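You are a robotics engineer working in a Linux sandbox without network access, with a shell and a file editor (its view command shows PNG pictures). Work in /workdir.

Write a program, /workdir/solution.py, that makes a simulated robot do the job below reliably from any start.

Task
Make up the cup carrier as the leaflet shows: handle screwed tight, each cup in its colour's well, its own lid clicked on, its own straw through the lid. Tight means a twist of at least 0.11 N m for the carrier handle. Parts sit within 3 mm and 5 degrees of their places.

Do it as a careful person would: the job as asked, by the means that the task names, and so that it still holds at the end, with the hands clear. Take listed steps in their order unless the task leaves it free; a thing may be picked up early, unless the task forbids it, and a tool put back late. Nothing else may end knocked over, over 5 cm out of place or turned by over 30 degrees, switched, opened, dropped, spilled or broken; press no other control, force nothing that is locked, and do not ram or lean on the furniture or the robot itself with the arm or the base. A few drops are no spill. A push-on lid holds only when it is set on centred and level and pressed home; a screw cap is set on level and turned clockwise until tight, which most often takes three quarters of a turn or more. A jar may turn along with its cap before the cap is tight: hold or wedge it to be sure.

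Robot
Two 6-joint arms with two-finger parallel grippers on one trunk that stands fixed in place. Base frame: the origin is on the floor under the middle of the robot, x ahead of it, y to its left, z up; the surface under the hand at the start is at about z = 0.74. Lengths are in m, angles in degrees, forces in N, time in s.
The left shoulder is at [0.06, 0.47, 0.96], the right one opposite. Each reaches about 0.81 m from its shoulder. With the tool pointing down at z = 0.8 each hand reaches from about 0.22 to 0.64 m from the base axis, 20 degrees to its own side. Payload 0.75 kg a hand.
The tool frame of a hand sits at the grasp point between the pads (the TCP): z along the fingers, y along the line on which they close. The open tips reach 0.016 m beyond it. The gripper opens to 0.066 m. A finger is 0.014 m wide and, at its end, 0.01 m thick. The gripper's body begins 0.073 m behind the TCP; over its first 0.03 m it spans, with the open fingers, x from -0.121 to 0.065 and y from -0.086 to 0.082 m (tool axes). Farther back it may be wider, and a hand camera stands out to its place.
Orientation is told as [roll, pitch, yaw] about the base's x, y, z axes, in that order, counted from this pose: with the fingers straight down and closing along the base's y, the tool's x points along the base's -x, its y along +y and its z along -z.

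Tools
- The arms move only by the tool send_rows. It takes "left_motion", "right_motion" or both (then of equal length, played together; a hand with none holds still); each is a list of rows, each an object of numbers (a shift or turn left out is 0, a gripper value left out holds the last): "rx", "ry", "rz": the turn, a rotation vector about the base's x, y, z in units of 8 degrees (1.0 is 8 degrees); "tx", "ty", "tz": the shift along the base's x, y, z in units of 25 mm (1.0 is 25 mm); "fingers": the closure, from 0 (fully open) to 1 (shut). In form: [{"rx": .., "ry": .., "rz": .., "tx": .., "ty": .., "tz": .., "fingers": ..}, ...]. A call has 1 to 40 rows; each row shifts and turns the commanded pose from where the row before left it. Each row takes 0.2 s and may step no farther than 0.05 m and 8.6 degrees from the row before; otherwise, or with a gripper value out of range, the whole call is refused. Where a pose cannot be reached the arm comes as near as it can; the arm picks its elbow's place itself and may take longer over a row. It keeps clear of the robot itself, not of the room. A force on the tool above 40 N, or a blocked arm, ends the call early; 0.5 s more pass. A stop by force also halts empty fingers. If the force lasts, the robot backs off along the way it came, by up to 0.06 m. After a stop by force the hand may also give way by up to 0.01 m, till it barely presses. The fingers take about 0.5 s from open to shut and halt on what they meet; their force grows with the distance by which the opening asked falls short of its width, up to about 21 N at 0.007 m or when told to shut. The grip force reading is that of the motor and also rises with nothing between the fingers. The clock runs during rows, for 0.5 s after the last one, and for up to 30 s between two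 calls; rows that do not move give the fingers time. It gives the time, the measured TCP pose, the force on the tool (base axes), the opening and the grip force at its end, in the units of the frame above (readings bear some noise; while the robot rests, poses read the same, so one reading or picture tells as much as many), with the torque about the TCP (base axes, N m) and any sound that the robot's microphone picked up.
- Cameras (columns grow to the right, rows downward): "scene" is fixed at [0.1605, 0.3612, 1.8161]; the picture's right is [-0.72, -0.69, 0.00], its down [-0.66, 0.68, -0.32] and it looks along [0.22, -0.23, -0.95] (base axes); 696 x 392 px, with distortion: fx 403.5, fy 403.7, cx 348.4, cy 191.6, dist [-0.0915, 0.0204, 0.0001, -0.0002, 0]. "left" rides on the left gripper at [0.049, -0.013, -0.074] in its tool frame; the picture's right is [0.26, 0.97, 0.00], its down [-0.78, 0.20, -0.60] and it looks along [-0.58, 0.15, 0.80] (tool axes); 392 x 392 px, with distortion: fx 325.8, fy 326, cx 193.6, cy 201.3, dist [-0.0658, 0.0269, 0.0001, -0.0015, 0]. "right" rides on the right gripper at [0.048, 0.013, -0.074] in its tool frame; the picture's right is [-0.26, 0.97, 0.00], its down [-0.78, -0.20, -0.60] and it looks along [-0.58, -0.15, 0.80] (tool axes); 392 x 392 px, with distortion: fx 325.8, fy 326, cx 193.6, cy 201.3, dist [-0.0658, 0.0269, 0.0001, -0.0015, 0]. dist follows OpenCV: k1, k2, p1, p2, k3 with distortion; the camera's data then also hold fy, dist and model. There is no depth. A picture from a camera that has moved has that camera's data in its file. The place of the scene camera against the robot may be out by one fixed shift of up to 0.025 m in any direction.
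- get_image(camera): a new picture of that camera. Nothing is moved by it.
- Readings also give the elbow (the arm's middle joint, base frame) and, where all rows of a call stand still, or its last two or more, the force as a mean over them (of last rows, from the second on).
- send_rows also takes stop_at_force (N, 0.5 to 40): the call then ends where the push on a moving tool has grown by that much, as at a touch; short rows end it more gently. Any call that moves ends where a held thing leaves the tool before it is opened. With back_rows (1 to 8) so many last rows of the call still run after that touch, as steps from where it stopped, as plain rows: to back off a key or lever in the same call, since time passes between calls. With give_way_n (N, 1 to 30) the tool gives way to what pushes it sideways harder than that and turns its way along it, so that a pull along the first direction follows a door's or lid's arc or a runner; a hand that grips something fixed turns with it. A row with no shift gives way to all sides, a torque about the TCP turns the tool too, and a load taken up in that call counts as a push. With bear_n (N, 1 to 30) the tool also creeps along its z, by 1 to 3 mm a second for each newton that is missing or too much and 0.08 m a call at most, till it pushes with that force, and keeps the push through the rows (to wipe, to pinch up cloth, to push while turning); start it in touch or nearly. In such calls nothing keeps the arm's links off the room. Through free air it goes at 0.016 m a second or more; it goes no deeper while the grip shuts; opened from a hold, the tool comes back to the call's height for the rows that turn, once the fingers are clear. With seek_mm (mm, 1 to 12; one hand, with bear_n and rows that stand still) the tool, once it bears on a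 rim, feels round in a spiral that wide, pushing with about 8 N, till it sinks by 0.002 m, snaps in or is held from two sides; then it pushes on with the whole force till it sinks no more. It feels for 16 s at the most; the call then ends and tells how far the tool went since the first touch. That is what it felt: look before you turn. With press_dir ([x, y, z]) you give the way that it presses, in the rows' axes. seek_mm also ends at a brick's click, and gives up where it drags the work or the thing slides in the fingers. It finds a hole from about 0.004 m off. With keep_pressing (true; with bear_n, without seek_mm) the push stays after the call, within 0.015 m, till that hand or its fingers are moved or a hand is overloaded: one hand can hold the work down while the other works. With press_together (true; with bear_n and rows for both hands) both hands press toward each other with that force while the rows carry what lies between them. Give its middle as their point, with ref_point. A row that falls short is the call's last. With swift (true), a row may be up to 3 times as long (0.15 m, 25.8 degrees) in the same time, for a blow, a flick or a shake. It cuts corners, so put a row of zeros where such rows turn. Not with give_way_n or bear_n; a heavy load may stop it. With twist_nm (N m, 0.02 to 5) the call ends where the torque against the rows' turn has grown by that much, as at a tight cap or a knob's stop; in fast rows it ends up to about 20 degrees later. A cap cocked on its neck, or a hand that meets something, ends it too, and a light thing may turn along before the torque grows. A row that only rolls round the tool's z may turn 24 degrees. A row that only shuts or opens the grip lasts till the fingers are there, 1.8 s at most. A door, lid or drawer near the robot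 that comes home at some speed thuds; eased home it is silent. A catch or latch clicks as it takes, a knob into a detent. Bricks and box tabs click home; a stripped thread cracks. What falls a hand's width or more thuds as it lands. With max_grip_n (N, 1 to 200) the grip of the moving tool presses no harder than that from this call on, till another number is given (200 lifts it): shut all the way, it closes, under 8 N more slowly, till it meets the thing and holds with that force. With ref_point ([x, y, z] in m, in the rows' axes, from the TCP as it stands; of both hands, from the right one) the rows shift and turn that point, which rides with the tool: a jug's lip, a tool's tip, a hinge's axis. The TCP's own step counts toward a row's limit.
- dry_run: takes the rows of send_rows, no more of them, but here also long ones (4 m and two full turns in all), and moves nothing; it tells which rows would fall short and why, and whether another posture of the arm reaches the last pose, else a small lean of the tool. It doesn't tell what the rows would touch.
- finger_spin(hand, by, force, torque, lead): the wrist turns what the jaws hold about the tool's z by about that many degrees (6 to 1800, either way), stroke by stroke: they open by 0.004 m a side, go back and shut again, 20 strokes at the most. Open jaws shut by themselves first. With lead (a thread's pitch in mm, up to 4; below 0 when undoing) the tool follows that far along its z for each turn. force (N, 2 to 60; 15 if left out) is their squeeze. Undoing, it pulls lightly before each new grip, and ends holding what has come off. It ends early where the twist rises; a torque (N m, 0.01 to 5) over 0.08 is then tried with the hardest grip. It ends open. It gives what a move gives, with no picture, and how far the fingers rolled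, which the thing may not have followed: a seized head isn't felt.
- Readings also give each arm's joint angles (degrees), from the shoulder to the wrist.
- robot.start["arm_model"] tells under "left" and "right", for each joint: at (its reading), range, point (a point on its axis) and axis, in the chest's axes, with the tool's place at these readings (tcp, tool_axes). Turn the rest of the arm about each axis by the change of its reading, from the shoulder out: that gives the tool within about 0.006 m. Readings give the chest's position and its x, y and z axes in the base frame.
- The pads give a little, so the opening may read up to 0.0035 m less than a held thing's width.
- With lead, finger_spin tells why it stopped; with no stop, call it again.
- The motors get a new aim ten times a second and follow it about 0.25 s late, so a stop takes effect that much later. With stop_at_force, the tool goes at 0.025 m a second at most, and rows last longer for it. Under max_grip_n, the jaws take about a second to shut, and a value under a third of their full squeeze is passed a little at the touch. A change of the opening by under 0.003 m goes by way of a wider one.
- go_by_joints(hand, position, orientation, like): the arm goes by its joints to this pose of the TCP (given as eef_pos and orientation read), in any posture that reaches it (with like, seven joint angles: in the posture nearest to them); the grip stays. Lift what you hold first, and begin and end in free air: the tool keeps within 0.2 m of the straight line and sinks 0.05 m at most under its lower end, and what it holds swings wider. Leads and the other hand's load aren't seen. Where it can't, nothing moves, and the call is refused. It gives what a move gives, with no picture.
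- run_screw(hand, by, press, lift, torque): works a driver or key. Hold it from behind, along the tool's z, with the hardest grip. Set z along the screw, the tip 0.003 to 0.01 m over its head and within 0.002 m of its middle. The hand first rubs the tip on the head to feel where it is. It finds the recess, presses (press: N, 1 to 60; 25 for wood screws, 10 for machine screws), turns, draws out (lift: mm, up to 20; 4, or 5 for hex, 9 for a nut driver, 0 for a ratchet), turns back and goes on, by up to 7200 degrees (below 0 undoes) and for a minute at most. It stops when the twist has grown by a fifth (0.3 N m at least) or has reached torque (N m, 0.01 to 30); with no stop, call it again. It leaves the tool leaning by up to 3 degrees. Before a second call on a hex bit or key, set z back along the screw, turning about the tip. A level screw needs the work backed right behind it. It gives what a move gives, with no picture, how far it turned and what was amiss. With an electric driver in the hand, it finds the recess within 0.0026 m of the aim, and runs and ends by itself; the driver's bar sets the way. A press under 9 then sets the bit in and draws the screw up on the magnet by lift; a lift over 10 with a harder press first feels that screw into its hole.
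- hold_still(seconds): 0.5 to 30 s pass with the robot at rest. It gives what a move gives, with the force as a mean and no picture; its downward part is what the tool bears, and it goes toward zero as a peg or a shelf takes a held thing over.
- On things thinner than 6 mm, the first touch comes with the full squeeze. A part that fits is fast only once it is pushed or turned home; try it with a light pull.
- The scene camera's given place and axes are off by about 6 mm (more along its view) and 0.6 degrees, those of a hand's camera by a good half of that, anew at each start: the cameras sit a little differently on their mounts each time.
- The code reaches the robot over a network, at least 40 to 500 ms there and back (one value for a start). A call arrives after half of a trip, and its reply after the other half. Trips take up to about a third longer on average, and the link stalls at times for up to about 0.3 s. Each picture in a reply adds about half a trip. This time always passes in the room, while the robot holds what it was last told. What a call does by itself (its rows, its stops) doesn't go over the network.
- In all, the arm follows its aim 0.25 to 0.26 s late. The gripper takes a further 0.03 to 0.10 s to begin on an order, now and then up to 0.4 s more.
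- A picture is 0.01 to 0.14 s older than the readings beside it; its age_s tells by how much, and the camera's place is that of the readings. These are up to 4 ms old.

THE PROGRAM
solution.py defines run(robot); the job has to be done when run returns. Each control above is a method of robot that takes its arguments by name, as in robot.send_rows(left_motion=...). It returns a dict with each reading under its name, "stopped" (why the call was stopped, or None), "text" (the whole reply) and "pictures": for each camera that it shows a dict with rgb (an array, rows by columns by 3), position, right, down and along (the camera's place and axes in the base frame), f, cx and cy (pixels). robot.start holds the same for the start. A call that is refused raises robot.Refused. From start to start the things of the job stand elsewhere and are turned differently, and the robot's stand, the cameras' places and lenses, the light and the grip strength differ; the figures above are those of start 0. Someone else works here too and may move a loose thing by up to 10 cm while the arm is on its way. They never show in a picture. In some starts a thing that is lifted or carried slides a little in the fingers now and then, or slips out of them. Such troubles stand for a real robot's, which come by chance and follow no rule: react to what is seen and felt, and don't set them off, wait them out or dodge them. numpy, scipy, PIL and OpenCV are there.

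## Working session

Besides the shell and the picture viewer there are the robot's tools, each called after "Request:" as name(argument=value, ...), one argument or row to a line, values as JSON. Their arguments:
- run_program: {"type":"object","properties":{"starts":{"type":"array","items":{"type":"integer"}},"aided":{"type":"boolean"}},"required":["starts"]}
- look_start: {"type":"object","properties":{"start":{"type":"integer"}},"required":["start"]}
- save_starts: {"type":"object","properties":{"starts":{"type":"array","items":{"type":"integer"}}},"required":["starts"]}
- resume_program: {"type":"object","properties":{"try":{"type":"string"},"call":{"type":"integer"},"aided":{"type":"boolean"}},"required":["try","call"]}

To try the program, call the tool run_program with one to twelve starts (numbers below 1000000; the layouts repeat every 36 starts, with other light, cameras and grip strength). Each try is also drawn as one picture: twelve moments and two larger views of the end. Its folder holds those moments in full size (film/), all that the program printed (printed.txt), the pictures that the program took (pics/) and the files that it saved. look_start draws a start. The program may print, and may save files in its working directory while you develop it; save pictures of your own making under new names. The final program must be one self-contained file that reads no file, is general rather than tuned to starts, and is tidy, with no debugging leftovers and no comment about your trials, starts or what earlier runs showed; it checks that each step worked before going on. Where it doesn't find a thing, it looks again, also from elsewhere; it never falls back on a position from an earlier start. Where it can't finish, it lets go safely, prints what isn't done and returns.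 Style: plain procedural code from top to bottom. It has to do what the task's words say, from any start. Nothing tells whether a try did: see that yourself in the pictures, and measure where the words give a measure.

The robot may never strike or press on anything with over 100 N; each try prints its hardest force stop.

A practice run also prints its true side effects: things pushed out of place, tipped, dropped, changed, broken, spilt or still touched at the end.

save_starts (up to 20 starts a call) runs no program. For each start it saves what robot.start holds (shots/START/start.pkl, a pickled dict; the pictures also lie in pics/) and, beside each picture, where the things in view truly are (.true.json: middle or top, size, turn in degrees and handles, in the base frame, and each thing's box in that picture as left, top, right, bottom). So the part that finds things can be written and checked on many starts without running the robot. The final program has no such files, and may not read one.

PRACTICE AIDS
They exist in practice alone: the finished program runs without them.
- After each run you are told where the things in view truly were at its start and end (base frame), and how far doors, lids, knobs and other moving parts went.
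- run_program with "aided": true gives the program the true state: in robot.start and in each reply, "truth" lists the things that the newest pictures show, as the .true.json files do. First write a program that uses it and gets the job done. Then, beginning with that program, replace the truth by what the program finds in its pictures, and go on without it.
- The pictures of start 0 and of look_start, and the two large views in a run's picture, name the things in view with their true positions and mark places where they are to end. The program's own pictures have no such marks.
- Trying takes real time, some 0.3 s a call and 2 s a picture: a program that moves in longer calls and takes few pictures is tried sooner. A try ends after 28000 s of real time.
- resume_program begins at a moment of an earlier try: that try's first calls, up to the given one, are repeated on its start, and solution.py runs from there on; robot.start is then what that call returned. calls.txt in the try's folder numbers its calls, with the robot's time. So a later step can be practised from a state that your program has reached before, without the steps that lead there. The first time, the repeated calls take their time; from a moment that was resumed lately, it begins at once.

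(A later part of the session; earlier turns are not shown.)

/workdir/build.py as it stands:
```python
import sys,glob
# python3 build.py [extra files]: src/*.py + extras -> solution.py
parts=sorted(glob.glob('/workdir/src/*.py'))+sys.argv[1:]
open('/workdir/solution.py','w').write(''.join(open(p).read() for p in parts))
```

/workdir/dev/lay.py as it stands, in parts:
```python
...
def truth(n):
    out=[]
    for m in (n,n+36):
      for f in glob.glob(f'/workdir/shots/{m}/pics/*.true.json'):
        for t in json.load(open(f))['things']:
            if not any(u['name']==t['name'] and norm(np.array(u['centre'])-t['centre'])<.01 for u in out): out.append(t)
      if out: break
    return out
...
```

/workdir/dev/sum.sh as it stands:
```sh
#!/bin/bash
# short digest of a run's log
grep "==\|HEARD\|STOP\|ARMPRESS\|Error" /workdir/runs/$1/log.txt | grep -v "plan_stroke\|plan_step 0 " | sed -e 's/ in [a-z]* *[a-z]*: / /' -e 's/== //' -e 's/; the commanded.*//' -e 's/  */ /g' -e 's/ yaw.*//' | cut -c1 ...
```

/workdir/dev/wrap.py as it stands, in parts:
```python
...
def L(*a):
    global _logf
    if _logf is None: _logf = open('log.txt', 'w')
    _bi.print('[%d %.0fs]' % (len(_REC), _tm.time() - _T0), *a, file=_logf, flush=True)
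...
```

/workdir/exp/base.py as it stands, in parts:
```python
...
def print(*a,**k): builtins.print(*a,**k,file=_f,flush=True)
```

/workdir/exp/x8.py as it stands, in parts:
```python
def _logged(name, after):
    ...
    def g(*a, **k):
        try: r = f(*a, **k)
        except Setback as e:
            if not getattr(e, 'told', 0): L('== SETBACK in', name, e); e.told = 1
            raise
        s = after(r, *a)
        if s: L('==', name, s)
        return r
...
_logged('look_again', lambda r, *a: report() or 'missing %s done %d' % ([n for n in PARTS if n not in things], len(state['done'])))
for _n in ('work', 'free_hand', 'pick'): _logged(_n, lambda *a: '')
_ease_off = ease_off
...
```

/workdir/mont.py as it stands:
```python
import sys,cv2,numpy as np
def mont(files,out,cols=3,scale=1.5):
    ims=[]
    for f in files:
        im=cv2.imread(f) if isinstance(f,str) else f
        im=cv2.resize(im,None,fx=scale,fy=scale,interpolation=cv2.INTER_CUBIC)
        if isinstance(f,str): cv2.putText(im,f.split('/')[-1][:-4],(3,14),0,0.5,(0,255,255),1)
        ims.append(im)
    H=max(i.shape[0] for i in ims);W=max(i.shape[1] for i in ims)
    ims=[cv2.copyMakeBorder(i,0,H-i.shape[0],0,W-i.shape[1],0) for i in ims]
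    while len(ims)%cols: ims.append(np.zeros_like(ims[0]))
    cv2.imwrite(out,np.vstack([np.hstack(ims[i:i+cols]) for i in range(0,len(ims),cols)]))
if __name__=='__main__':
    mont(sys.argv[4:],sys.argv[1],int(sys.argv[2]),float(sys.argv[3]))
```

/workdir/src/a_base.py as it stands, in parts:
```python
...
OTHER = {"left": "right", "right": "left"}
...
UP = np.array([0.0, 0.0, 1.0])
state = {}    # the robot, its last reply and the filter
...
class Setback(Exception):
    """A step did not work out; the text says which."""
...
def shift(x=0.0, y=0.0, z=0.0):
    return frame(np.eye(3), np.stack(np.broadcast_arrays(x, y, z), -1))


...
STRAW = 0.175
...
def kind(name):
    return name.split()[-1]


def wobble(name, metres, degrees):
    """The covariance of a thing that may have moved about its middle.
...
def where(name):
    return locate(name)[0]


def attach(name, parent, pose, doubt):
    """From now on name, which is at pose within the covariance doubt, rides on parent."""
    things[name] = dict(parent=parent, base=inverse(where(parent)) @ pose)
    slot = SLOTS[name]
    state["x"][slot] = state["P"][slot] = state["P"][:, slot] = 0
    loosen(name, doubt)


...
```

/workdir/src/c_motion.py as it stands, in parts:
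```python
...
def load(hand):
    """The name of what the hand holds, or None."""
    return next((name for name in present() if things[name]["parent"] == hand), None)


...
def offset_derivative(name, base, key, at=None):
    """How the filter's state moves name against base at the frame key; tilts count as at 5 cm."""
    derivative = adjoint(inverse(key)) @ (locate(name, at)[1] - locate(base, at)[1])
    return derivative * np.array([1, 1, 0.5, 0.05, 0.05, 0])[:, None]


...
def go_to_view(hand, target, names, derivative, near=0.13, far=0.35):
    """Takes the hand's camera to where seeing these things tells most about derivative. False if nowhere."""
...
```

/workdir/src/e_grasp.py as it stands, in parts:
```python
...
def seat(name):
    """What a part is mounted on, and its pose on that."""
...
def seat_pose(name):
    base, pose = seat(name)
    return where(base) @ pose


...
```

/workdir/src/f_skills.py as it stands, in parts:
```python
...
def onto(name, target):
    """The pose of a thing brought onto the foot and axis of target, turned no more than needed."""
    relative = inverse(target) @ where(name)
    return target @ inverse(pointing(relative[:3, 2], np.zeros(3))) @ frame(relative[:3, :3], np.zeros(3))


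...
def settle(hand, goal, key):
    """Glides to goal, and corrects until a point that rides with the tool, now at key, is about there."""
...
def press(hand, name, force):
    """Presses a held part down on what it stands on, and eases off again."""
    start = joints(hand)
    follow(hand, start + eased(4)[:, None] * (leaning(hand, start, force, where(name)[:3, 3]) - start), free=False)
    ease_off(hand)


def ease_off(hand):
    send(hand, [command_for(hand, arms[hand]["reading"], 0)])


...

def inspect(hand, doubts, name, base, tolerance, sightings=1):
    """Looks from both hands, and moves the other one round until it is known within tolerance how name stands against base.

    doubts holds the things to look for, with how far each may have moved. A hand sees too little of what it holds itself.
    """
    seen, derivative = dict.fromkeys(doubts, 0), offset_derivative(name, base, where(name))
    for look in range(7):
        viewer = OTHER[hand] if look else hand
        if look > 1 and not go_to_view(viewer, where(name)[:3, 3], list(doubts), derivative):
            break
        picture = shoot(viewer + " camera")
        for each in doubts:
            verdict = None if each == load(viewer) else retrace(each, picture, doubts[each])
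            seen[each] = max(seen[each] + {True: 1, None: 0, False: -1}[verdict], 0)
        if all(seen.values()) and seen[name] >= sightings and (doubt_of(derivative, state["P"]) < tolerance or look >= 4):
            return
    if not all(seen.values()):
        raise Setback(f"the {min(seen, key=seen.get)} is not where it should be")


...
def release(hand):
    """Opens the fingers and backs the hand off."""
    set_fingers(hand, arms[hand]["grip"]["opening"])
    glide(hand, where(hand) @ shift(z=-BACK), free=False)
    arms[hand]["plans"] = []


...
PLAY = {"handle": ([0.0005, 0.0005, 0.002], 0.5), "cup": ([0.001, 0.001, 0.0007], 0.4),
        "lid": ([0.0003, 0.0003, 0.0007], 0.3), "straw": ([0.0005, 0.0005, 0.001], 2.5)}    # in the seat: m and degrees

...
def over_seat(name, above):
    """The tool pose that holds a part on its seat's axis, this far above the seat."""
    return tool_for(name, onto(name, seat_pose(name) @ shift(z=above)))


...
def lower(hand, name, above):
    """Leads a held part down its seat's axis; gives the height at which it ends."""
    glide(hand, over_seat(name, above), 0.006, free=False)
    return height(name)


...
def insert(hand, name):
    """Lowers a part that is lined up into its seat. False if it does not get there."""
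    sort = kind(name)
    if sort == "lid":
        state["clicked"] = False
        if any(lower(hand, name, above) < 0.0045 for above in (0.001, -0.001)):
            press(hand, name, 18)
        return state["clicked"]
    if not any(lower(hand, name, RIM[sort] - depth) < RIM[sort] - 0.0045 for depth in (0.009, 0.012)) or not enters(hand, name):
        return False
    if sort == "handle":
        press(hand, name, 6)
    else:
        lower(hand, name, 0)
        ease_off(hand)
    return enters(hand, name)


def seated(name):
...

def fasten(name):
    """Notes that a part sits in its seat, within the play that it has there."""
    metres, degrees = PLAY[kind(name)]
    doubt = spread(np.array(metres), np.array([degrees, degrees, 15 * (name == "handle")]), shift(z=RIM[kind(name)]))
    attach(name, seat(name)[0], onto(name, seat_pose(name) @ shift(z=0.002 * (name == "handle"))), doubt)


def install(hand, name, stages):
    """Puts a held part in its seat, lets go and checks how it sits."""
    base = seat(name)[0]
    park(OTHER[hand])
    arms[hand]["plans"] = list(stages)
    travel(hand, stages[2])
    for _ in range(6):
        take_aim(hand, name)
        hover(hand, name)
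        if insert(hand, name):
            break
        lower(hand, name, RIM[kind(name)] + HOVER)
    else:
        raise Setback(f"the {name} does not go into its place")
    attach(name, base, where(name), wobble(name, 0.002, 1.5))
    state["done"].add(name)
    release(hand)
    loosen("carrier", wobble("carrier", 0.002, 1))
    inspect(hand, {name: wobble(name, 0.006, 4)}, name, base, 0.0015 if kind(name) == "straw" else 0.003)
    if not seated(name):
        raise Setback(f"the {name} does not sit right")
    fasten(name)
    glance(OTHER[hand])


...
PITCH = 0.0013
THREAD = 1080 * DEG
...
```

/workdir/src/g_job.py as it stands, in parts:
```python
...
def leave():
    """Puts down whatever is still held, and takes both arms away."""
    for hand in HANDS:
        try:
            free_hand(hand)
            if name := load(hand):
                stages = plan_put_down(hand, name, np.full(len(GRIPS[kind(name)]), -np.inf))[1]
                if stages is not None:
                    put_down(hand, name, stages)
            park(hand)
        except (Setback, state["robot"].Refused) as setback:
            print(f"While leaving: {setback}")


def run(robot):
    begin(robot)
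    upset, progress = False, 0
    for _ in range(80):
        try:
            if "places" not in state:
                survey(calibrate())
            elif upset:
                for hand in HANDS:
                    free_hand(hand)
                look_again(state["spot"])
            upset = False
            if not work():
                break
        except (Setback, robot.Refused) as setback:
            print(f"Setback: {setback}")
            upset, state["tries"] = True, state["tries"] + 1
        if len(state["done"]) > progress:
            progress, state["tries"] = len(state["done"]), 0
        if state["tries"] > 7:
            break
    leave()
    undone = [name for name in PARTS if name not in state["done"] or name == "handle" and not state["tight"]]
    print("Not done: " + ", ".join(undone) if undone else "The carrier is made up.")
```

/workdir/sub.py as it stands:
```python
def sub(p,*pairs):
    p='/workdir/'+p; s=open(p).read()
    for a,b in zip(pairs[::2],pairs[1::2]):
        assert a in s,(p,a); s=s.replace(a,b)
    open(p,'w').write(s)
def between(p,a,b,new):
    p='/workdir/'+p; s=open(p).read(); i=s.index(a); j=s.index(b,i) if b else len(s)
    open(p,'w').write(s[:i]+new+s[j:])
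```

```bash
cd /workdir; cat dev/t43.py | head -20; grep -h "lower 0.0.*straw" runs/02[567]*/log.txt | cut -c1-110; grep "install DONE.*straw" runs/02[567]*/log.txt | sed -e 's/.*start//' -e 's/log.txt.*DONE//' -e 's/  */ /g' | cut -c1-140; grep -A22 "lower 121.0: 116.3" runs/027_start50/log.txt | sed -e 's/ yaw.*//' -e 's/  */ /g' | cut -c1-150
```

```text
import sys,pickle,numpy as np
rec=pickle.load(open('/workdir/runs/%s/rec.pkl'%sys.argv[1],'rb')); lo=int(sys.argv[2]); step=int(sys.argv[3])
k=0
for i,e in enumerate(rec):
    if e['name']=='get_image' and i>=lo and e['r'].get('truth'):
        k+=1
        if k%step==0:
            print(i+1,' '.join('%s%s t%s'%(t['name'][-5:],np.round(np.array(t['centre'])*1e3).astype(int).tolist(),t['tilt']) for t in e['r']['truth'] if any(w in t['name'] for w in sys.argv[4:])))
[443 1187s] == lower 0.0: 1.0 blue straw in blue lid: [   0.6    0.6 -107. ] tilt 0.2
[486 1316s] == lower 0.0: 0.7 red straw in red lid: [  -0.5    0.7 -107.3] tilt 0.2
[535 1433s] == lower 0.0: 1.2 green straw in green lid: [   1.1   -0.7 -106.8] tilt 0.2
[449 1159s] == lower 0.0: 1.2 blue straw in blue lid: [   0.8   -0.2 -106.8] tilt 0.4
[479 1250s] == lower 0.0: 1.7 green straw in green lid: [  -0.8   -0.2 -106.3] tilt 0.1
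[514 1346s] == lower 0.0: 1.2 red straw in red lid: [   1.2    1.  -106.8] tilt 0.2
[419 1085s] == lower 0.0: 1.6 red straw in red lid: [  -0.8   -3.1 -106.4] tilt 0.5
[451 1188s] == lower 0.0: 1.6 blue straw in blue lid: [   0.5    1.5 -106.4] tilt 0.2
[483 1274s] == lower 0.0: 1.6 green straw in green lid: [  -0.4   -2.2 -106.4] tilt 0.2
[624 1773s] == lower 0.0: 1.3 red straw in red lid: [   1.2   -2.5 -106.7] tilt 0.6
[665 1883s] == lower 0.0: -1.2 blue straw in blue lid: [   1.3    0.8 -109.2] tilt 0.2
[729 2087s] == lower 0.0: 1.3 green straw in green lid: [   0.9    0.2 -106.7] tilt 0.1
[683 1676s] == lower 0.0: 1.9 blue straw in blue lid: [   1.5   -0.1 -106.1] tilt 0.5
[762 1882s] == lower 0.0: 1.9 red straw in red lid: [  -0.2   -0.1 -106.1] tilt 0.1
[829 2050s] == lower 0.0: 0.8 green straw in green lid: [   0.6    0.1 -107.2] tilt 0.2
[397 1286s] == lower 0.0: 0.8 red straw in red lid: [  -1.7   -0.4 -107.2] tilt 0.4
[434 1396s] == lower 0.0: 1.1 blue straw in blue lid: [   0.3    1.7 -106.9] tilt 0.4
[471 1502s] == lower 0.0: 1.8 green straw in green lid: [   2.     0.2 -106.2] tilt 0.1
20/ blue straw in blue lid: [ 0.5 1.2 -106.9] tilt 0.5 | [466.6 54. 847.8] err [6.6 1. 1.8] tilt 0.7/0 yaw -60.0 age 0
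20/ red straw in red lid: [ -1.1 1.2 -106.8] tilt 0.7 | [487.1 44.8 847.9] err [6.1 1.8 1.9] tilt 0.6/0 yaw 24.0 age 0
20/ green straw in green lid: [ 1.6 -0.3 -106.8] tilt 0.6 | [494.6 38.9 847.8] err [6.6 0.9 2.8] tilt 0.0/0 yaw -142.0 age 0
62/ blue straw in blue lid: [ -0.3 -0.7 -106.7] tilt 0.4 | [393.6 60.5 847.1] err [ 1.6 -0.5 1.1] tilt 0.4/1 yaw -51.0 age 0
62/ green straw in green lid: [ -0.5 -1.4 -106.3] tilt 0.9 | [315.7 133.3 847. ] err [ 3.7 -0.7 2. ] tilt 0.2/0 yaw -45.0 age 0
62/ red straw in red lid: [ 1.6 0.6 -106.6] tilt 0.3 | [418.9 166.1 847.3] err [ 2.9 -0.9 1.3] tilt 1.4/1 yaw -158.0 age 0
47/ red straw in red lid: [ -3.3 -2.3 -107. ] tilt 1.7 | [444.5 291.5 846.1] err [-3.5 -1.5 0.1] tilt 1.4/1 yaw -159.0 age 0
47/ blue straw in blue lid: [ 4.3 -0.6 -106.8] tilt 1.9 | [537.6 235.3 846.2] err [-2.4 -1.7 0.2] tilt 1.7/1 yaw -170.0 age 0
47/ green straw in green lid: [ 0.6 -2.3 -106.9] tilt 1.1 | [444.6 184.5 846.4] err [-1.4 -0.5 0.4] tilt 1.1/0 yaw -36.0 age 0
54/ red straw in red lid: [ -1. -3. -108.] tilt 1.3 | [424. 260.1 845.4] err [-3. 1.1 -0.6] tilt 1.4/2 yaw -165.0 age 0
54/ green straw in green lid: [ 1.2 0.5 -106.2] tilt 0.5 | [388.5 161.3 847.7] err [0.5 1.3 2.7] tilt 0.5/0 yaw -42.0 age 0
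50/ blue straw in blue lid: [ 0. 0. -108.] tilt 0.0 | [572.1 -29.2 844.4] err [ 2.1 -1.2 -1.6] tilt 0.7/2 yaw -60.0 age 0
50/ red straw in red lid: [ -0. -0.2 -108. ] tilt 0.1 | [545.5 -10.1 844.5] err [ 3.5 -1.1 -0.5] tilt 0.3/0 yaw -105.0 age 0
50/ green straw in green lid: [ 0.3 0.5 -106.6] tilt 0.1 | [604.2 -27.9 846.1] err [ 4.2 -1.9 0.1] tilt 0.3/0 yaw -86.0 age 0
54/ red straw in red lid: [ -3.1 0.5 -107. ] tilt 1.3 | [424.4 257.2 846.1] err [-0.6 2.2 1.1] tilt 0.9/0 yaw -172.0 age 0
54/ blue straw in blue lid: [ -0. -0. -108.] tilt 0.0 | [501.6 184.4 845.8] err [-0.4 4.4 -0.2] tilt 0.5/0 yaw 171.0 age 0
54/ green straw in green lid: [ 4.6 4.6 -105.7] tilt 2.8 | [400.8 154.3 847.4] err [1.8 2.3 1.4] tilt 3.0/1 yaw -36.0 age 0
[681 1669s] == lower 121.0: 116.3 blue straw in blue lid: [-0.4 -0.1 8.3] tilt 0.3
[682 1670s] obs left blue straw True 1.00/114 [570.5 -29.4 960.5] err [ 3.5 -1.4 1.5] tilt 0.5/1
[683 1676s] move right 24 err [-0.03 -0.15 1.83] dq [ 0.09 -0.12 0.18 -0.91 0.21 0.74] q [ 51. 44. 69. -74. 38. -88.] F [-0.8, 0.5, -0.8]
[683 1676s] == lower 0.0: 1.9 blue straw in blue lid: [ 1.5 -0.1 -106.1] tilt 0.5
[683 1676s] = before easing right gap 6.3 grip 32.7 F [-0.8, 0.5, -0.8] T [0.01, -0.15, -0.01]
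[686 1680s] fingers 0.034 right gap 33.5 grip 0.0 F [1.3, 2.6, -1.4] T [0.05, -0.04, 0.26]
[687 1681s] move right 8 err [-0.61 -0.7 0.2 ] dq [ 0.03 -0.16 0.26 -0.15 0.05 0.27] q [ 56. 33. 83. -77. 42. -82.] F [0.9, 1.4, -0.7]
[688 1682s] obs right blue straw True 1.00/24 [573.2 -31.1 846.4] err [ 3.2 -3.1 0.4] tilt 0.9/2
[689 1684s] obs left blue straw True 0.65/17 [572.3 -30.9 846. ] err [ 2.3 -2.9 0. ] tilt 0.7/2
[690 1686s] move left 10 err [-0.34 -1.02 -2.11] dq [-0.11 0.53 -0.74 0.26 0.26 -0.29] q [-16. 59. 51. -81. 83. -40.] F [13.0, -3.2, -3.0]
[691 1688s] obs left blue straw True 0.95/39 [573.4 -30.6 846.2] err [ 3.4 -2.6 0.2] tilt 1.4/2
[692 1690s] move left 5 err [ 0.46 -1.87 1.63] dq [-0.15 0.43 -1.12 0.03 0.21 -0.52] q [-14. 62. 46. -85. 81. -57.] F [5.3, -2.3, -1.6]
[693 1692s] obs left blue straw True 0.89/18 [573.4 -30.6 846.3] err [ 3.4 -2.6 0.3] tilt 1.4/2
[694 1697s] move left 13 err [0.63 0.01 1.66] dq [ 0.04 0.02 -0.2 -0.12 0.17 -0.07] q [ -12. 59. 63. -95. 57. -113.] F [-0.3, 0.5, -1.8]
[696 1699s] obs left carrier True 0.93/180 [594.6 28.8 762.5] err [ 4.6 -1.2 -0.5] tilt 0.2/0
[696 1699s] obs left handle True 0.93/40 [594.2 28.4 856.2] err [ 4.2 -1.6 2.2] tilt 1.8/0
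[696 1699s] obs left red cup True 1.00/61 [656.9 39.3 811.9] err [ 4.9 -0.7 -1.1] tilt 0.5/0
[696 1699s] obs left red lid True 0.99/61 [656.8 39.9 875.9] err [ 4.8 -0.1 -0.1] tilt 0.8/0
[696 1700s] obs left red straw True 1.00/34 [ 541.5 -231.4 836.1] err [ 1.5 -2.4 1.1] tilt 0.3/0
[696 1700s] obs left green cup True 0.99/54 [554.6 79.1 811.3] err [ 4.6 0.1 -1.7] tilt 0.2/0
[696 1700s] obs left green straw True 0.93/28 [ 628.4 -161.2 835.8] err [ 3.4 -3.2 0.8] tilt 0.3/0
[696 1700s] obs left blue cup True 0.97/31 [572. -29.4 812.2] err [ 4. -0.4 -0.8] tilt 0.4/0
[696 1700s] == install DONE blue straw in blue lid: [ 0. 0. -108.] tilt 0.0 | [572.1 -29.2 844.4] err [ 2.1 -1.2 -1.6] tilt 0.7/2
```

```bash
cd /workdir; ls start0 start0/pics; python3 - <<'E'
import json,glob
f=sorted(glob.glob('/workdir/shots/0/pics/*scene.true.json'))[0]
d=json.load(open(f))
print(type(d), list(d)[:5] if isinstance(d,dict) else len(d))
for t in (d if isinstance(d,list) else d.get('things',[]))[:4]: print(t)
E
```

```text
start0:
pics

start0/pics:
000_left.json
000_left.png
000_right.json
000_right.png
000_scene.json
000_scene.png
<class 'dict'> ['time_s', 'things']
{'name': 'cup carrier', 'centre': [0.381, 0.134, 0.763], 'size': [0.194, 0.194, 0.046], 'yaw': -100.0, 'tilt': 0, 'foot_top_z': [0.74, 0.786], 'box': [317, 174, 363, 243]}
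{'name': 'juice cup', 'centre': [0.411, 0.566, 0.799], 'size': [0.052, 0.052, 0.118], 'yaw': 2.0, 'tilt': 0, 'foot_top_z': [0.74, 0.858], 'box': [200, 302, 234, 325]}
{'name': 'cup straw', 'centre': [0.435, -0.13, 0.835], 'size': [0.008, 0.008, 0.175], 'yaw': -90.0, 'tilt': 0, 'foot_top_z': [0.748, 0.923], 'box': [402, 100, 413, 129]}
{'name': 'juice cup', 'centre': [0.402, 0.413, 0.807], 'size': [0.052, 0.052, 0.118], 'yaw': -179.0, 'tilt': 0, 'foot_top_z': [0.748, 0.866], 'box': [251, 258, 280, 283]}
```

```bash
cd /workdir; python3 dev/t43.py 027_start50 690 6 straw | cut -c1-140; python3 dev/t43.py 027_start54 470 4 straw "cup lid" | cut -c1-200
```

```text
704 straw[540, -229, 835] t0 straw[625, -158, 835] t0 straw[570, -28, 846] t2
728 straw[540, -229, 835] t0 straw[625, -158, 835] t0 straw[542, 68, 846] t1
747 straw[540, -229, 835] t0 straw[625, -158, 835] t0 straw[581, 90, 846] t2
761 straw[541, -10, 963] t0 straw[625, -158, 835] t0 straw[581, 90, 846] t2
774 straw[542, -9, 845] t0 straw[625, -158, 835] t0 straw[581, 90, 846] t1
795 straw[531, 27, 845] t0 straw[625, -158, 835] t0 straw[618, 89, 846] t1
818 straw[542, 67, 845] t0 straw[597, -25, 994] t1 straw[649, 72, 846] t1
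831 straw[542, 67, 845] t0 straw[601, -25, 846] t0 straw[649, 72, 846] t1
842 straw[542, 67, 845] t0 straw[600, -26, 846] t0 straw[649, 72, 846] t1
479 straw[425, 255, 845] t0 straw[399, 152, 846] t1 straw[502, 180, 846] t0 p lid[425, 256, 876] t0 p lid[398, 152, 876] t0 p lid[501, 181, 876] t0
488 straw[425, 255, 845] t0 straw[399, 152, 846] t1 straw[502, 180, 846] t0 p lid[425, 256, 876] t0 p lid[398, 152, 876] t0 p lid[501, 181, 876] t0
498 straw[425, 255, 845] t0 straw[399, 152, 846] t1 straw[502, 180, 846] t0 p lid[425, 256, 876] t0 p lid[398, 152, 876] t0 p lid[501, 181, 876] t0
```

```bash
cd /workdir; python3 - <<'E'
from sub import *
sub('src/f_skills.py',
'''def inspect(hand, doubts, name, base, tolerance, sightings=1):''','''def inspect(hand, doubts, name, base, tolerance, sightings=1):''',
'''    seen, derivative = dict.fromkeys(doubts, 0), offset_derivative(name, base, where(name))
    for look in range(7):
        viewer = OTHER[hand] if look else hand
        if look > 1 and not go_to_view(viewer, where(name)[:3, 3], list(doubts), derivative):''',
'''    seen, derivative = dict.fromkeys(doubts, 0), offset_derivative(name, base, where(name))
    target = where(name)[:3, 3] + UP * (STRAW - 0.03 if kind(name) == "straw" and name in state["done"] else 0)
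    for look in range(7):
        viewer = OTHER[hand] if look else hand
        if look > 1 and not go_to_view(viewer, target, list(doubts), derivative):''',
'''        press(hand, name, 6)
    else:
        lower(hand, name, 0)
        ease_off(hand)
''','''        press(hand, name, 6)
    elif sort == "cup":
        lower(hand, name, 0)
        ease_off(hand)
    else:
        settle(hand, over_seat(name, 0.002), where(name))    # a straw stays as slanted as it is let go
''',
'''"straw": ([0.0005, 0.0005, 0.001], 2.5)''','''"straw": ([0.0005, 0.0005, 0.001], 1.5)''',
'''    attach(name, base, where(name), wobble(name, 0.002, 1.5))
    state["done"].add(name)
    release(hand)
''','''    fasten(name)
    state["done"].add(name)
    release(hand)
''',
'''        raise Setback(f"the {name} does not sit right")
    fasten(name)
''','''        raise Setback(f"the {name} does not sit right")
''')
E
python3 build.py; cat dev/t38.py; cat dev/lay.py | head -60; cd dev; time python3 t38.py 2 13 19 32
```

```text
from lay import *
for n in map(int,sys.argv[1:]) if sys.argv[1:] else range(36):
    T=setup(n); c=where('carrier')[:3,3]; b=[t['centre'][0] for t in T if 'board' in t['name']]
    s='%2d car %s boardx %s |'%(n,c[:2].round(2),np.round(np.mean(b),2) if b else '?')
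    for name in PARTS:
        if name in things:
            v=grip_values(name)
            try:
                ang,_=plan_step([name]); things["carrier"]["base"]=things["carrier"]["base"]@turn(2,-ang); v=grip_values(name); s+=" <%d>"%round(ang/DEG) if ang else ""; m,hand,grip,q=plan_pick(name); i=[g is grip for g in GRIPS[kind(name)]].index(True)
                s+=' %s%s%d/%d(%.1f)'%(kind(name)[0],hand[0].upper(),height_of(grip),tilt_of(grip),v[hand][i])
            except Setback: s+=' %s XXX(%.1f)'%(kind(name)[0],max(x.max() for x in v.values()))
        else: s+=' %s?'%kind(name)[0]
        attach(name,seat(name)[0],seat_pose(name),0)
        if name=='handle':
            try: state["tight"]=True; hand,grip,q,a=plan_stroke(300*DEG); s+=' [%s t%d %d]'%(hand[0],tilt_of(grip),round(a/DEG))
            except Setback: s+=' [XXX]'
    print(s,flush=True)
from show import *
import json,glob
from mock import Mock
def truth(n):
    out=[]
    for m in (n,n+36):
      for f in glob.glob(f'/workdir/shots/{m}/pics/*.true.json'):
        for t in json.load(open(f))['things']:
            if not any(u['name']==t['name'] and norm(np.array(u['centre'])-t['centre'])<.01 for u in out): out.append(t)
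      if out: break
    return out
def setup(n,rng=np.random.default_rng(0)):
    begin(Mock(n)); T=truth(n); by=lambda s:[t for t in T if t['name']==s]
    c=by('cup carrier')[0]; attach('carrier',None,shift(*c['centre'][:2],TABLE)@turn(2,c['yaw']*DEG),0)
    def place(name,t,half):
        a=rng.uniform(0,2*np.pi); tl=t['tilt']*DEG
        if t['tilt']>50 and t['tilt']<80 and by('scrap tray'):
            d=np.array(by('scrap tray')[0]['centre'])-t['centre']; a=np.arctan2(d[1],d[0])
        attach(name,None,pointing(np.array([np.sin(tl)*np.cos(a),np.sin(tl)*np.sin(a),np.cos(tl)]),np.array(t['centre']))@shift(z=-half),0)
    for t in by('carrier handle'): place('handle',t,.1)
    for k,s,h in (('cup','juice cup',.059),('lid','cup lid',.011)):
        for col,t in zip(COLOURS,by(s)): place(col+' '+k,t,h)
    st=sorted(by('cup straw'),key=lambda t:t['centre'][0])
    if len(st)==3:
        for col,t in zip(('red','blue','green'),sorted(st[:2],key=lambda t:t['centre'][1])+st[2:]): place(col+' straw',t,.0875)
    for t in by('scrap tray'): attach('tray',None,shift(*t['centre'][:2],TABLE)@turn(2,t['yaw']*DEG),0)
    lf=by('carrier leaflet'); 
    x,y=(lf[0]['centre'][0]-.083,lf[0]['centre'][1]) if lf else (c['centre'][0]+.15,c['centre'][1])
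    foot=shift(x,y,TABLE); lean=32*DEG
    fixtures["leaflet"] = (foot @ turn(1, lean), [box_part(PLAIN, 0.012, 0.43, 0.315)])
    fixtures["leaflet's stand"] = (foot @ shift(x=0.145), [box_part(PLAIN, 0.1, 0.43, 0.15)])
    keep_out.update({"back wall": block((x + 0.2, 2), (-2, 2), 2), "next leaflet": block((x - 0.03, 2), (y + 0.55, 2), TABLE + 0.29),
                     "next workplace": block((0.2, 2), (y + 0.7, 2), TABLE + 0.29)})
    note_rack()
    state['places']=np.array([where(m)[:2,3] for m in present() if m!='tray'])
    return T
def tilt_of(grip): return round(np.degrees(np.arctan2(grip['tool'][0,2],-grip['tool'][2,2])))
def height_of(grip): return round(1e3*put(grip['tool'],np.array([[.003,0,.006]]))[0,2])
 2 car [0.47 0.04] boardx 0.53 | hR181/-45(1.2) [l t30 90] cL110/-30(1.3) cL111/-45(1.1) c XXX(-inf) lL24/-20(1.1) lR24/-20(1.0) <80> lR24/-30(1.0) s? s? s?
13 car [0.44 0.09] boardx 0.48 | hR181/-60(1.1) [l t0 285] cL110/15(1.2) cL87/60(0.7) c XXX(0.5) lL22/0(1.2) lR24/-20(0.7) <120> lR24/-30(1.0) <80> sR160/-45(1.3) <120> sR160/-45(1.3) <120> sR160/-45(1.3)
19 car [0.44 0.01] boardx 0.48 | hR181/-45(1.3) [l t30 105] cL110/-15(1.4) cL87/60(0.5) <200> cL110/-15(1.4) <80> lL24/-20(1.1) lR24/-30(1.0) <160> lR24/-20(1.1) <120> sR160/-30(1.4) <120> sR160/-30(1.4) <120> sR160/-30(1.4)
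32 car [ 0.48 -0.01] boardx 0.48 | hR181/75(0.8) [l t45 90] cL110/-30(1.3) cL87/-75(-0.3) <160> cL110/-30(1.2) <120> lL24/-30(1.0) lR24/30(0.8) <160> lR24/-20(1.0) <160> sR160/-30(1.4) <120> sR160/-30(1.4) sR160/-60(0.8)
real	2m31.114s
user	2m28.627s
sys	0m1.207s
```

```bash
cd /workdir; python3 - <<'E'
from sub import *
sub('src/f_skills.py',
'''    attach(name, seat(name)[0], onto(name, seat_pose(name) @ shift(z=0.002 * (name == "handle"))), doubt)''',
'''    proud = max(THREAD - state["screwed"], 0) * PITCH / (2 * np.pi) if name == "handle" else 0
    attach(name, seat(name)[0], onto(name, seat_pose(name) @ shift(z=proud)), doubt)''')
E
python3 build.py; cd dev; python3 - <<'E'
from lay import *
for n in range(36):
    T=truth(n); c=[t for t in T if t['name']=='cup carrier'][0]
    s=' '.join('%s%s t%d'%(t['name'][-3:],(np.array(t['centre'])*100).round().astype(int).tolist(),t['tilt']) for t in T if t['tilt']>20 and t['name'] in('juice cup','cup lid','carrier handle','cup straw'))
    if s: print(n,'car',(np.array(c['centre'][:2])*100).round(),s,'leaf',[t['centre'][:2] for t in T if t['name']=='carrier leaflet'],'tray',[t['centre'][:2] for t in T if t['name']=='scrap tray'])
E
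```

```text
Traceback (most recent call last):
  File "<stdin>", line 1, in <module>
  File "/workdir/dev/lay.py", line 3, in <module>
    from mock import Mock
ModuleNotFoundError: No module named 'mock'
```

```bash
cd /workdir/dev; head -8 show.py; ls mock* ../exp; cat > t45.py <<'E'
from lay import *
for n in range(36):
    T=truth(n); c=[t for t in T if t['name']=='cup carrier'][0]
    s=' '.join('%s%s t%d'%(t['name'][-3:],(np.array(t['centre'])*100).round().astype(int).tolist(),t['tilt']) for t in T if t['tilt']>20 and t['name'] in('juice cup','cup lid','carrier handle','cup straw'))
    if s: print(n,'car',(np.array(c['centre'][:2])*100).round(),s,'leaf',[t['centre'][:2] for t in T if t['name']=='carrier leaflet'],'tray',[t['centre'][:2] for t in T if t['name']=='scrap tray'])
E
python3 t45.py
```

```text
import sys,pickle,time,os,copy
os.chdir('/tmp'); sys.path.insert(0,'/workdir')
import numpy as np, cv2
import solution as S
from solution import *
from mont import mont
PAL=np.array([[128,128,128],[0,0,255],[0,255,0],[255,0,0],[0,140,200],[0,0,0]],np.uint8)
def draw(pic,items,s=2,gain=1.3,labels=False,edges=True):
mock.py

../exp:
base.py
e1.py
e2.py
e3.py
e4.py
e5.py
x1.py
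x2.py
x3.py
x4.py
x5.py
x6.py
x7.py
x8.py
x9.py
1 car [44. -1.] cup[59, 43, 78] t73 leaf [[0.768, -0.016]] tray []
2 car [47.  4.] cup[77, 36, 76] t88 leaf [] tray []
5 car [49. 13.] cup[60, 59, 78] t71 leaf [] tray []
8 car [43.  7.] cup[54, 53, 78] t72 leaf [] tray []
9 car [46. -2.] cup[46, 43, 76] t88 leaf [] tray [[0.535, 0.561]]
10 car [53.  8.] cup[57, 53, 78] t73 leaf [] tray []
13 car [44.  9.] cup[43, 52, 76] t88 leaf [] tray []
14 car [59.  3.] cup[66, 48, 78] t72 leaf [] tray [[0.585, 0.61]]
15 car [44. 17.] cup[46, 63, 78] t72 leaf [[0.712, 0.196]] tray []
17 car [50.  7.] cup[62, 52, 76] t88 leaf [] tray []
18 car [44. 19.] cup[40, 64, 78] t72 cup[66, 45, 76] t88 leaf [[0.695, 0.169]] tray []
19 car [44.  1.] cup[71, 34, 76] t88 leaf [] tray []
23 car [46. -2.] cup[68, 23, 76] t88 leaf [] tray []
29 car [50. 19.] cup[54, 64, 78] t70 leaf [] tray []
32 car [48. -1.] cup[71, 43, 76] t88 leaf [] tray []
34 car [49. -1.] cup[40, 42, 76] t88 leaf [] tray []
```

```bash
cd /workdir; python3 - <<'E'
from sub import *
sub('src/g_job.py',
'''        except (Setback, state["robot"].Refused) as setback:
            print(f"While leaving: {setback}")''','''        except Exception as setback:
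            print(f"While leaving: {setback}")''',
'''        except (Setback, robot.Refused) as setback:
            print(f"Setback: {setback}")''','''        except Exception as setback:    # whatever went wrong, the arms must not be left at work
            print(f"Setback: {setback}")''')
sub('exp/x8.py',
'''            raise
        s = after''','''            raise
        except Exception as e:
            if not getattr(e, 'told', 0): L('== Error in', name, repr(e)); L(_tb.format_exc()); e.told = 1
            raise
        s = after''',
'''('work', 'free_hand', 'pick')''','''('work', 'free_hand', 'pick', 'calibrate')''')
E
python3 build.py dev/wrap.py exp/x8.py && python3 -c "import solution" && echo ok; (for i in $(seq 1 30); do sleep 20; top -b -n 2 -d 5 | grep -A4 "PID USER" | tail -4 | awk '{printf "%s:%s ", $12,$9}'; echo; done > /tmp/top.log 2>&1 &)
```

```text
ok
```

Request:
run_program(
  starts=[38,49,55,68],
  aided=true,
)

```text
start 38: the program ran to its end; ended at 1175 s after 367 calls; force stops 0; side effects: none; picture: runs/028_start38/film.png
truly, at the start (base frame, m): cup carrier middle [0.468, 0.041, 0.763], turned -98.0 degrees; juice cup middle [0.676, 0.476, 0.799], turned 146.0 degrees; cup straw middle [0.535, -0.23, 0.835], turned -90.0 degrees; juice cup middle [0.552, 0.362, 0.807], turned -176.0 degrees; cup straw middle [0.625, -0.165, 0.835], turned -90.0 degrees; juice cup middle [0.772, 0.366, 0.763], turned 100.0 degrees; cup straw middle [0.535, -0.16, 0.835], turned -90.0 degrees; carrier handle middle [0.582, -0.383, 0.84], turned -26.0 degrees; cup lid middle [0.526, 0.272, 0.759], turned 44.0 degrees; cup lid middle [0.471, -0.183, 0.759], turned 77.0 degrees; cup lid middle [0.362, -0.174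, 0.759], turned -120.0 degrees; lid board middle [0.525, -0.235, 0.764], turned -90.0 degrees
truly, at the end (base frame, m): cup carrier middle [0.475, 0.06, 0.763], turned -130.0 degrees; juice cup middle [0.485, 0.122, 0.813], turned 16.0 degrees; cup straw middle [0.535, -0.23, 0.835], turned -90.0 degrees; juice cup middle [0.416, 0.039, 0.813], turned -157.0 degrees; cup straw middle [0.625, -0.165, 0.835], turned -90.0 degrees; juice cup middle [0.772, 0.366, 0.763], turned 100.0 degrees; cup straw middle [0.535, -0.16, 0.835], turned -90.0 degrees; carrier handle middle [0.475, 0.06, 0.854], turned 72.0 degrees; cup lid middle [0.526, 0.272, 0.759], turned 44.0 degrees; cup lid middle [0.471, -0.183, 0.759], turned 77.0 degrees; cup lid middle [0.362, -0.174, 0.759], turned -120.0 degrees
Setback: no hand can take the blue cup to its place
Setback: no hand can take the blue cup to its place
Setback: no hand can take the blue cup to its place
Setback: no hand can take the blue cup to its place
Setback: no hand can take the blue cup to its place
Setback: no hand can take the blue cup to its place
Setback: no hand can take the blue cup to its place
Setback: no hand can take the blue cup to its place
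Not done: blue cup, red lid, green lid, blue lid, red straw, green straw, blue straw

start 49: the program ran to its end; ended at 1191 s after 417 calls; force stops 2, the hardest at 47 N; side effects: carrier green lid is still touched; picture: runs/028_start49/film.png
truly, at the start (base frame, m): cup carrier middle [0.435, 0.086, 0.763], turned -94.0 degrees; juice cup middle [0.522, 0.275, 0.807], turned 1.0 degrees; cup straw middle [0.491, -0.178, 0.835], turned -91.0 degrees; juice cup middle [0.431, 0.522, 0.763], turned -154.0 degrees; cup straw middle [0.582, -0.114, 0.835], turned -91.0 degrees; juice cup middle [0.768, 0.337, 0.799], turned 128.0 degrees; cup straw middle [0.492, -0.108, 0.835], turned -91.0 degrees; carrier handle middle [0.577, -0.292, 0.848], turned -171.0 degrees; cup lid middle [0.338, 0.332, 0.759], turned -13.0 degrees; cup lid middle [0.548, -0.209, 0.759], turned 120.0 degrees; cup lid middle [0.414, -0.227, 0.759], turned 69.0 degrees; cup board middle [0.482, 0.344, 0.744], turned -88.0 degrees; lid board middle [0.481, -0.182, 0.764], turned -91.0 degrees
truly, at the end (base frame, m): cup carrier middle [0.433, 0.085, 0.763], turned -37.0 degrees; juice cup middle [0.371, 0.092, 0.813], turned 68.0 degrees; cup straw middle [0.491, -0.178, 0.835], turned -91.0 degrees; juice cup middle [0.458, 0.027, 0.813], turned -179.0 degrees; cup straw middle [0.582, -0.114, 0.835], turned -91.0 degrees; juice cup middle [0.47, 0.135, 0.813], turned -40.0 degrees; cup straw middle [0.492, -0.108, 0.835], turned -91.0 degrees; carrier handle middle [0.433, 0.085, 0.854], turned -165.0 degrees; cup lid middle [0.371, 0.092, 0.876], turned -91.0 degrees; cup lid middle [0.291, 0.488, 1.08], turned 134.0 degrees; cup lid middle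 [0.47, 0.135, 0.876], turned -42.0 degrees; cup board middle [0.482, 0.344, 0.744], turned -88.0 degrees
Setback: the carrier has moved
Setback: the left arm was stopped: stopped in row 12 (left hand): the force on the tool passed its limit at 40 N (the readings are from after the stop) (hand on the other arm); the commanded pose is now the measured one
Setback: the right arm does not get to its goal
Setback: the right arm does not get to its goal
Setback: the right arm does not get to its goal
Setback: the right arm does not get to its goal
Setback: the right arm does not get to its goal
Setback: the right arm was stopped: stopped in row 2 (right hand): the force on the tool passed its limit at 47 N (the readings are from after the stop); the commanded pose is now the measured one
While leaving: the right arm cannot reach
Not done: green lid, red straw, green straw, blue straw

start 55: the program ran to its end; ended at 1831 s after 662 calls; force stops 0; side effects: none; picture: runs/028_start55/film.png
truly, at the start (base frame, m): cup carrier middle [0.439, 0.013, 0.763], turned -94.0 degrees; juice cup middle [0.533, 0.234, 0.807], turned -89.0 degrees; cup straw middle [0.485, -0.28, 0.835], turned -90.0 degrees; juice cup middle [0.709, 0.342, 0.763], turned -88.0 degrees; cup straw middle [0.575, -0.215, 0.835], turned -90.0 degrees; juice cup middle [0.514, 0.375, 0.807], turned 157.0 degrees; cup straw middle [0.485, -0.21, 0.835], turned -90.0 degrees; carrier handle middle [0.69, -0.291, 0.84], turned -97.0 degrees; cup lid middle [0.357, 0.217, 0.759], turned -23.0 degrees; cup lid middle [0.407, -0.24, 0.759], turned -95.0 degrees; cup lid middle [0.332, -0.32, 0.759], turned -174.0 degrees; lid board middle [0.475, -0.285, 0.764], turned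 -90.0 degrees; fresh cartridge middle [0.54, 0.768, 0.825], turned -90.0 degrees; filter hood middle [0.54, 0.805, 0.839], turned -90.0 degrees; fresh cartridge middle [0.54, 0.842, 0.825], turned -90.0 degrees; scrap tray middle [0.535, 0.56, 0.755], turned -90.0 degrees
truly, at the end (base frame, m): cup carrier middle [0.443, 0.016, 0.763], turned -172.0 degrees; juice cup middle [0.493, 0.054, 0.813], turned -165.0 degrees; cup straw middle [0.492, 0.053, 0.846], turned 133.0 degrees; juice cup middle [0.385, 0.039, 0.813], turned -109.0 degrees; cup straw middle [0.385, 0.039, 0.845], turned 104.0 degrees; juice cup middle [0.453, -0.045, 0.813], turned 120.0 degrees; cup straw middle [0.454, -0.044, 0.846], turned -64.0 degrees; carrier handle middle [0.443, 0.016, 0.854], turned -150.0 degrees; cup lid middle [0.493, 0.054, 0.876], turned 8.0 degrees; cup lid middle [0.385, 0.039, 0.876], turned 21.0 degrees; cup lid middle [0.453, -0.045, 0.876], turned 74.0 degrees; lid board middle [0.475, -0.285, 0.764], turned -90.0 degrees; scrap tray middle [0.535, 0.56, 0.755], turned -90.0 degrees
The carrier is made up.

start 68: the program ran to its end; ended at 1781 s after 678 calls; force stops 0; side effects: none; picture: runs/028_start68/film.png
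truly, at the start (base frame, m): cup carrier middle [0.483, -0.014, 0.763], turned -95.0 degrees; juice cup middle [0.61, 0.231, 0.807], turned -112.0 degrees; cup straw middle [0.485, -0.28, 0.835], turned -90.0 degrees; juice cup middle [0.712, 0.428, 0.763], turned -70.0 degrees; cup straw middle [0.575, -0.215, 0.835], turned -90.0 degrees; juice cup middle [0.568, 0.328, 0.807], turned -52.0 degrees; cup straw middle [0.485, -0.21, 0.835], turned -90.0 degrees; carrier handle middle [0.755, -0.245, 0.84], turned -21.0 degrees; cup lid middle [0.479, 0.356, 0.759], turned -113.0 degrees; cup lid middle [0.335, -0.246, 0.759], turned 86.0 degrees; cup lid middle [0.317, -0.343, 0.759], turned 139.0 degrees; cup board middle [0.479, 0.246, 0.744], turned -87.0 degrees; lid board middle [0.475, -0.285, 0.764], turned -90.0 degrees
truly, at the end (base frame, m): cup carrier middle [0.483, -0.012, 0.763], turned -177.0 degrees; juice cup middle [0.535, 0.023, 0.813], turned 157.0 degrees; cup straw middle [0.535, 0.022, 0.846], turned 145.0 degrees; juice cup middle [0.427, 0.015, 0.813], turned -172.0 degrees; juice cup middle [0.486, -0.075, 0.813], turned 55.0 degrees; cup straw middle [0.486, -0.074, 0.846], turned -22.0 degrees; carrier handle middle [0.483, -0.012, 0.854], turned -140.0 degrees; cup lid middle [0.535, 0.023, 0.876], turned -46.0 degrees; cup lid middle [0.427, 0.015, 0.876], turned 46.0 degrees; cup lid middle [0.486, -0.075, 0.876], turned 126.0 degrees; lid board middle [0.475, -0.285, 0.764], turned -90.0 degrees; scrap tray middle [0.535, 0.56, 0.755], turned -90.0 degrees
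The carrier is made up.
```

```bash
cd /workdir; head -12 /tmp/top.log; dev/sum.sh 028_start49 150 | grep -v "hover\|lower 0.0" | tail -32
```

```text
python3.13:1.6 kdamond.0:0.4 process_a+:0.2 kthreadd:0.0 
python3.13:1.6 kdamond.0:0.4 process_a+:0.2 kthreadd:0.0 
python3.13:1.6 kdamond.0:0.6 process_a+:0.4 kthreadd:0.0 
python3.13:1.8 kdamond.0:0.4 process_a+:0.2 kthreadd:0.0 
python3.13:2.0 process_a+:1.4 top:0.2 kthreadd:0.0 
python3.13:1.4 process_a+:0.4 top:0.2 kthreadd:0.0 
python3.13:1.8 process_a+:0.2 top:0.2 kthreadd:0.0 
python3.13:1.4 process_a+:0.4 kthreadd:0.0 pool_work+:0.0 
python3.13:8.8 python3.13:8.4 python3.13:1.8 python3.13:1.4 
python3.13:33.5 python3.13:21.9 python3.13:18.7 python3.13:2.0 
python3.13:24.1 python3.13:20.2 python3.13:16.8 python3.13:4.6 
python3.13:27.3 python3.13:19.8 python3.13:12.6 python3.13:6.0 
[226 751s] plan_step 80 blue cup
[240 787s] stroke along 76 pried 0 total 1132 handle [ 0. 0. 13.5] tilt 0.0 | [440.6 97. 762. ] err [ 0.6 2. -1. ] tilt 0.2/0
[247 804s] close_on left blue cup h111 t-45 gap 50.4 q [ -8. 60. 42. -15. 36. -158.]
[267 865s] lower 23.5: 22.9 blue cup [ 1.2 63.9 36.4] tilt 0.3
[275 880s] install DONE blue cup [-0.1 62.7 14. ] tilt 0.6 | [424.1 34.1 812.4] err [ 2.1 0.1 -0.6] tilt 0.6/0
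[283 902s] close_on left red lid h24 t-30 gap 20.2 q [-27. 35. 103. 1. 73. 1.]
[294 948s] HEARD snap
[294 948s] lower 1.0: 0.1 red lid [ 1.6 1.2 111.8] tilt 0.2
[296 953s] press -1.0 red lid [ -0.8 -0.3 110.7] tilt 2.2
[300 961s] install DONE red lid [ -0. -0.2 111.5] tilt 0.2 | [501.9 111.6 875.6] err [ 0.9 0.6 -0.4] tilt 0.3/0
[308 980s] close_on right blue lid h24 t-30 gap 20.9 q [ 49. 39. 96. -35. 61. -49.]
[324 1037s] lower 1.0: 2.3 blue lid [ -1.1 0.2 114. ] tilt 0.2
[325 1040s] HEARD snap
[326 1042s] press -0.2 blue lid [ 1.4 1.4 111.5] tilt 0.9
[330 1050s] install DONE blue lid [ -0.1 -0. 111.1] tilt 0.1 | [423.7 35.9 874.8] err [ 0.7 0.9 -1.2] tilt 0.1/0
[330 1055s] plan_step 240 green lid
[345 1105s] stroke along 239 pried 0 total 1133 handle [ 0. 0. 13.5] tilt 0.0 | [434. 85.1 761.7] err [ 1. 0.1 -1.3] tilt 0.2/0
[356 1131s] close_on right green lid h24 t-20 gap 20.5 q [21. 59. 50. 19. 78. 67.]
[365 1174s] SETBACK in install the carrier has moved
[373 1214s] STOP stopped in row 12 (left hand): the force on the tool passed its limit at 40 N (the readings are from after the stop) (hand on the oth
[373 1214s] SETBACK in look_again the left arm was stopped: stopped in row 12 (left hand): the force on the tool passed its limit at 40 N (the reading
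[382 1258s] look_again missing [] done 6
[394 1304s] close_on left green lid h7 t60 gap 56.9 q [-61. 26. 101. -39. -62. 62.]
[397 1314s] hand_over [ 452.2 7.1 1085. ] err [-2.8 0.1 -0. ] tilt 53.7/53
[402 1336s] SETBACK in close_on the right arm does not get to its goal
[405 1344s] SETBACK in look_again the right arm does not get to its goal
[408 1348s] SETBACK in look_again the right arm does not get to its goal
[411 1352s] SETBACK in look_again the right arm does not get to its goal
[414 1355s] SETBACK in look_again the right arm does not get to its goal
[415 1356s] STOP stopped in row 2 (right hand): the force on the tool passed its limit at 47 N (the readings are from after the stop)
[415 1356s] SETBACK in look_again the right arm was stopped: stopped in row 2 (right hand): the force on the tool passed its limit at 47 N (the readin
[417 1366s] SETBACK in free_hand the right arm cannot reach
```

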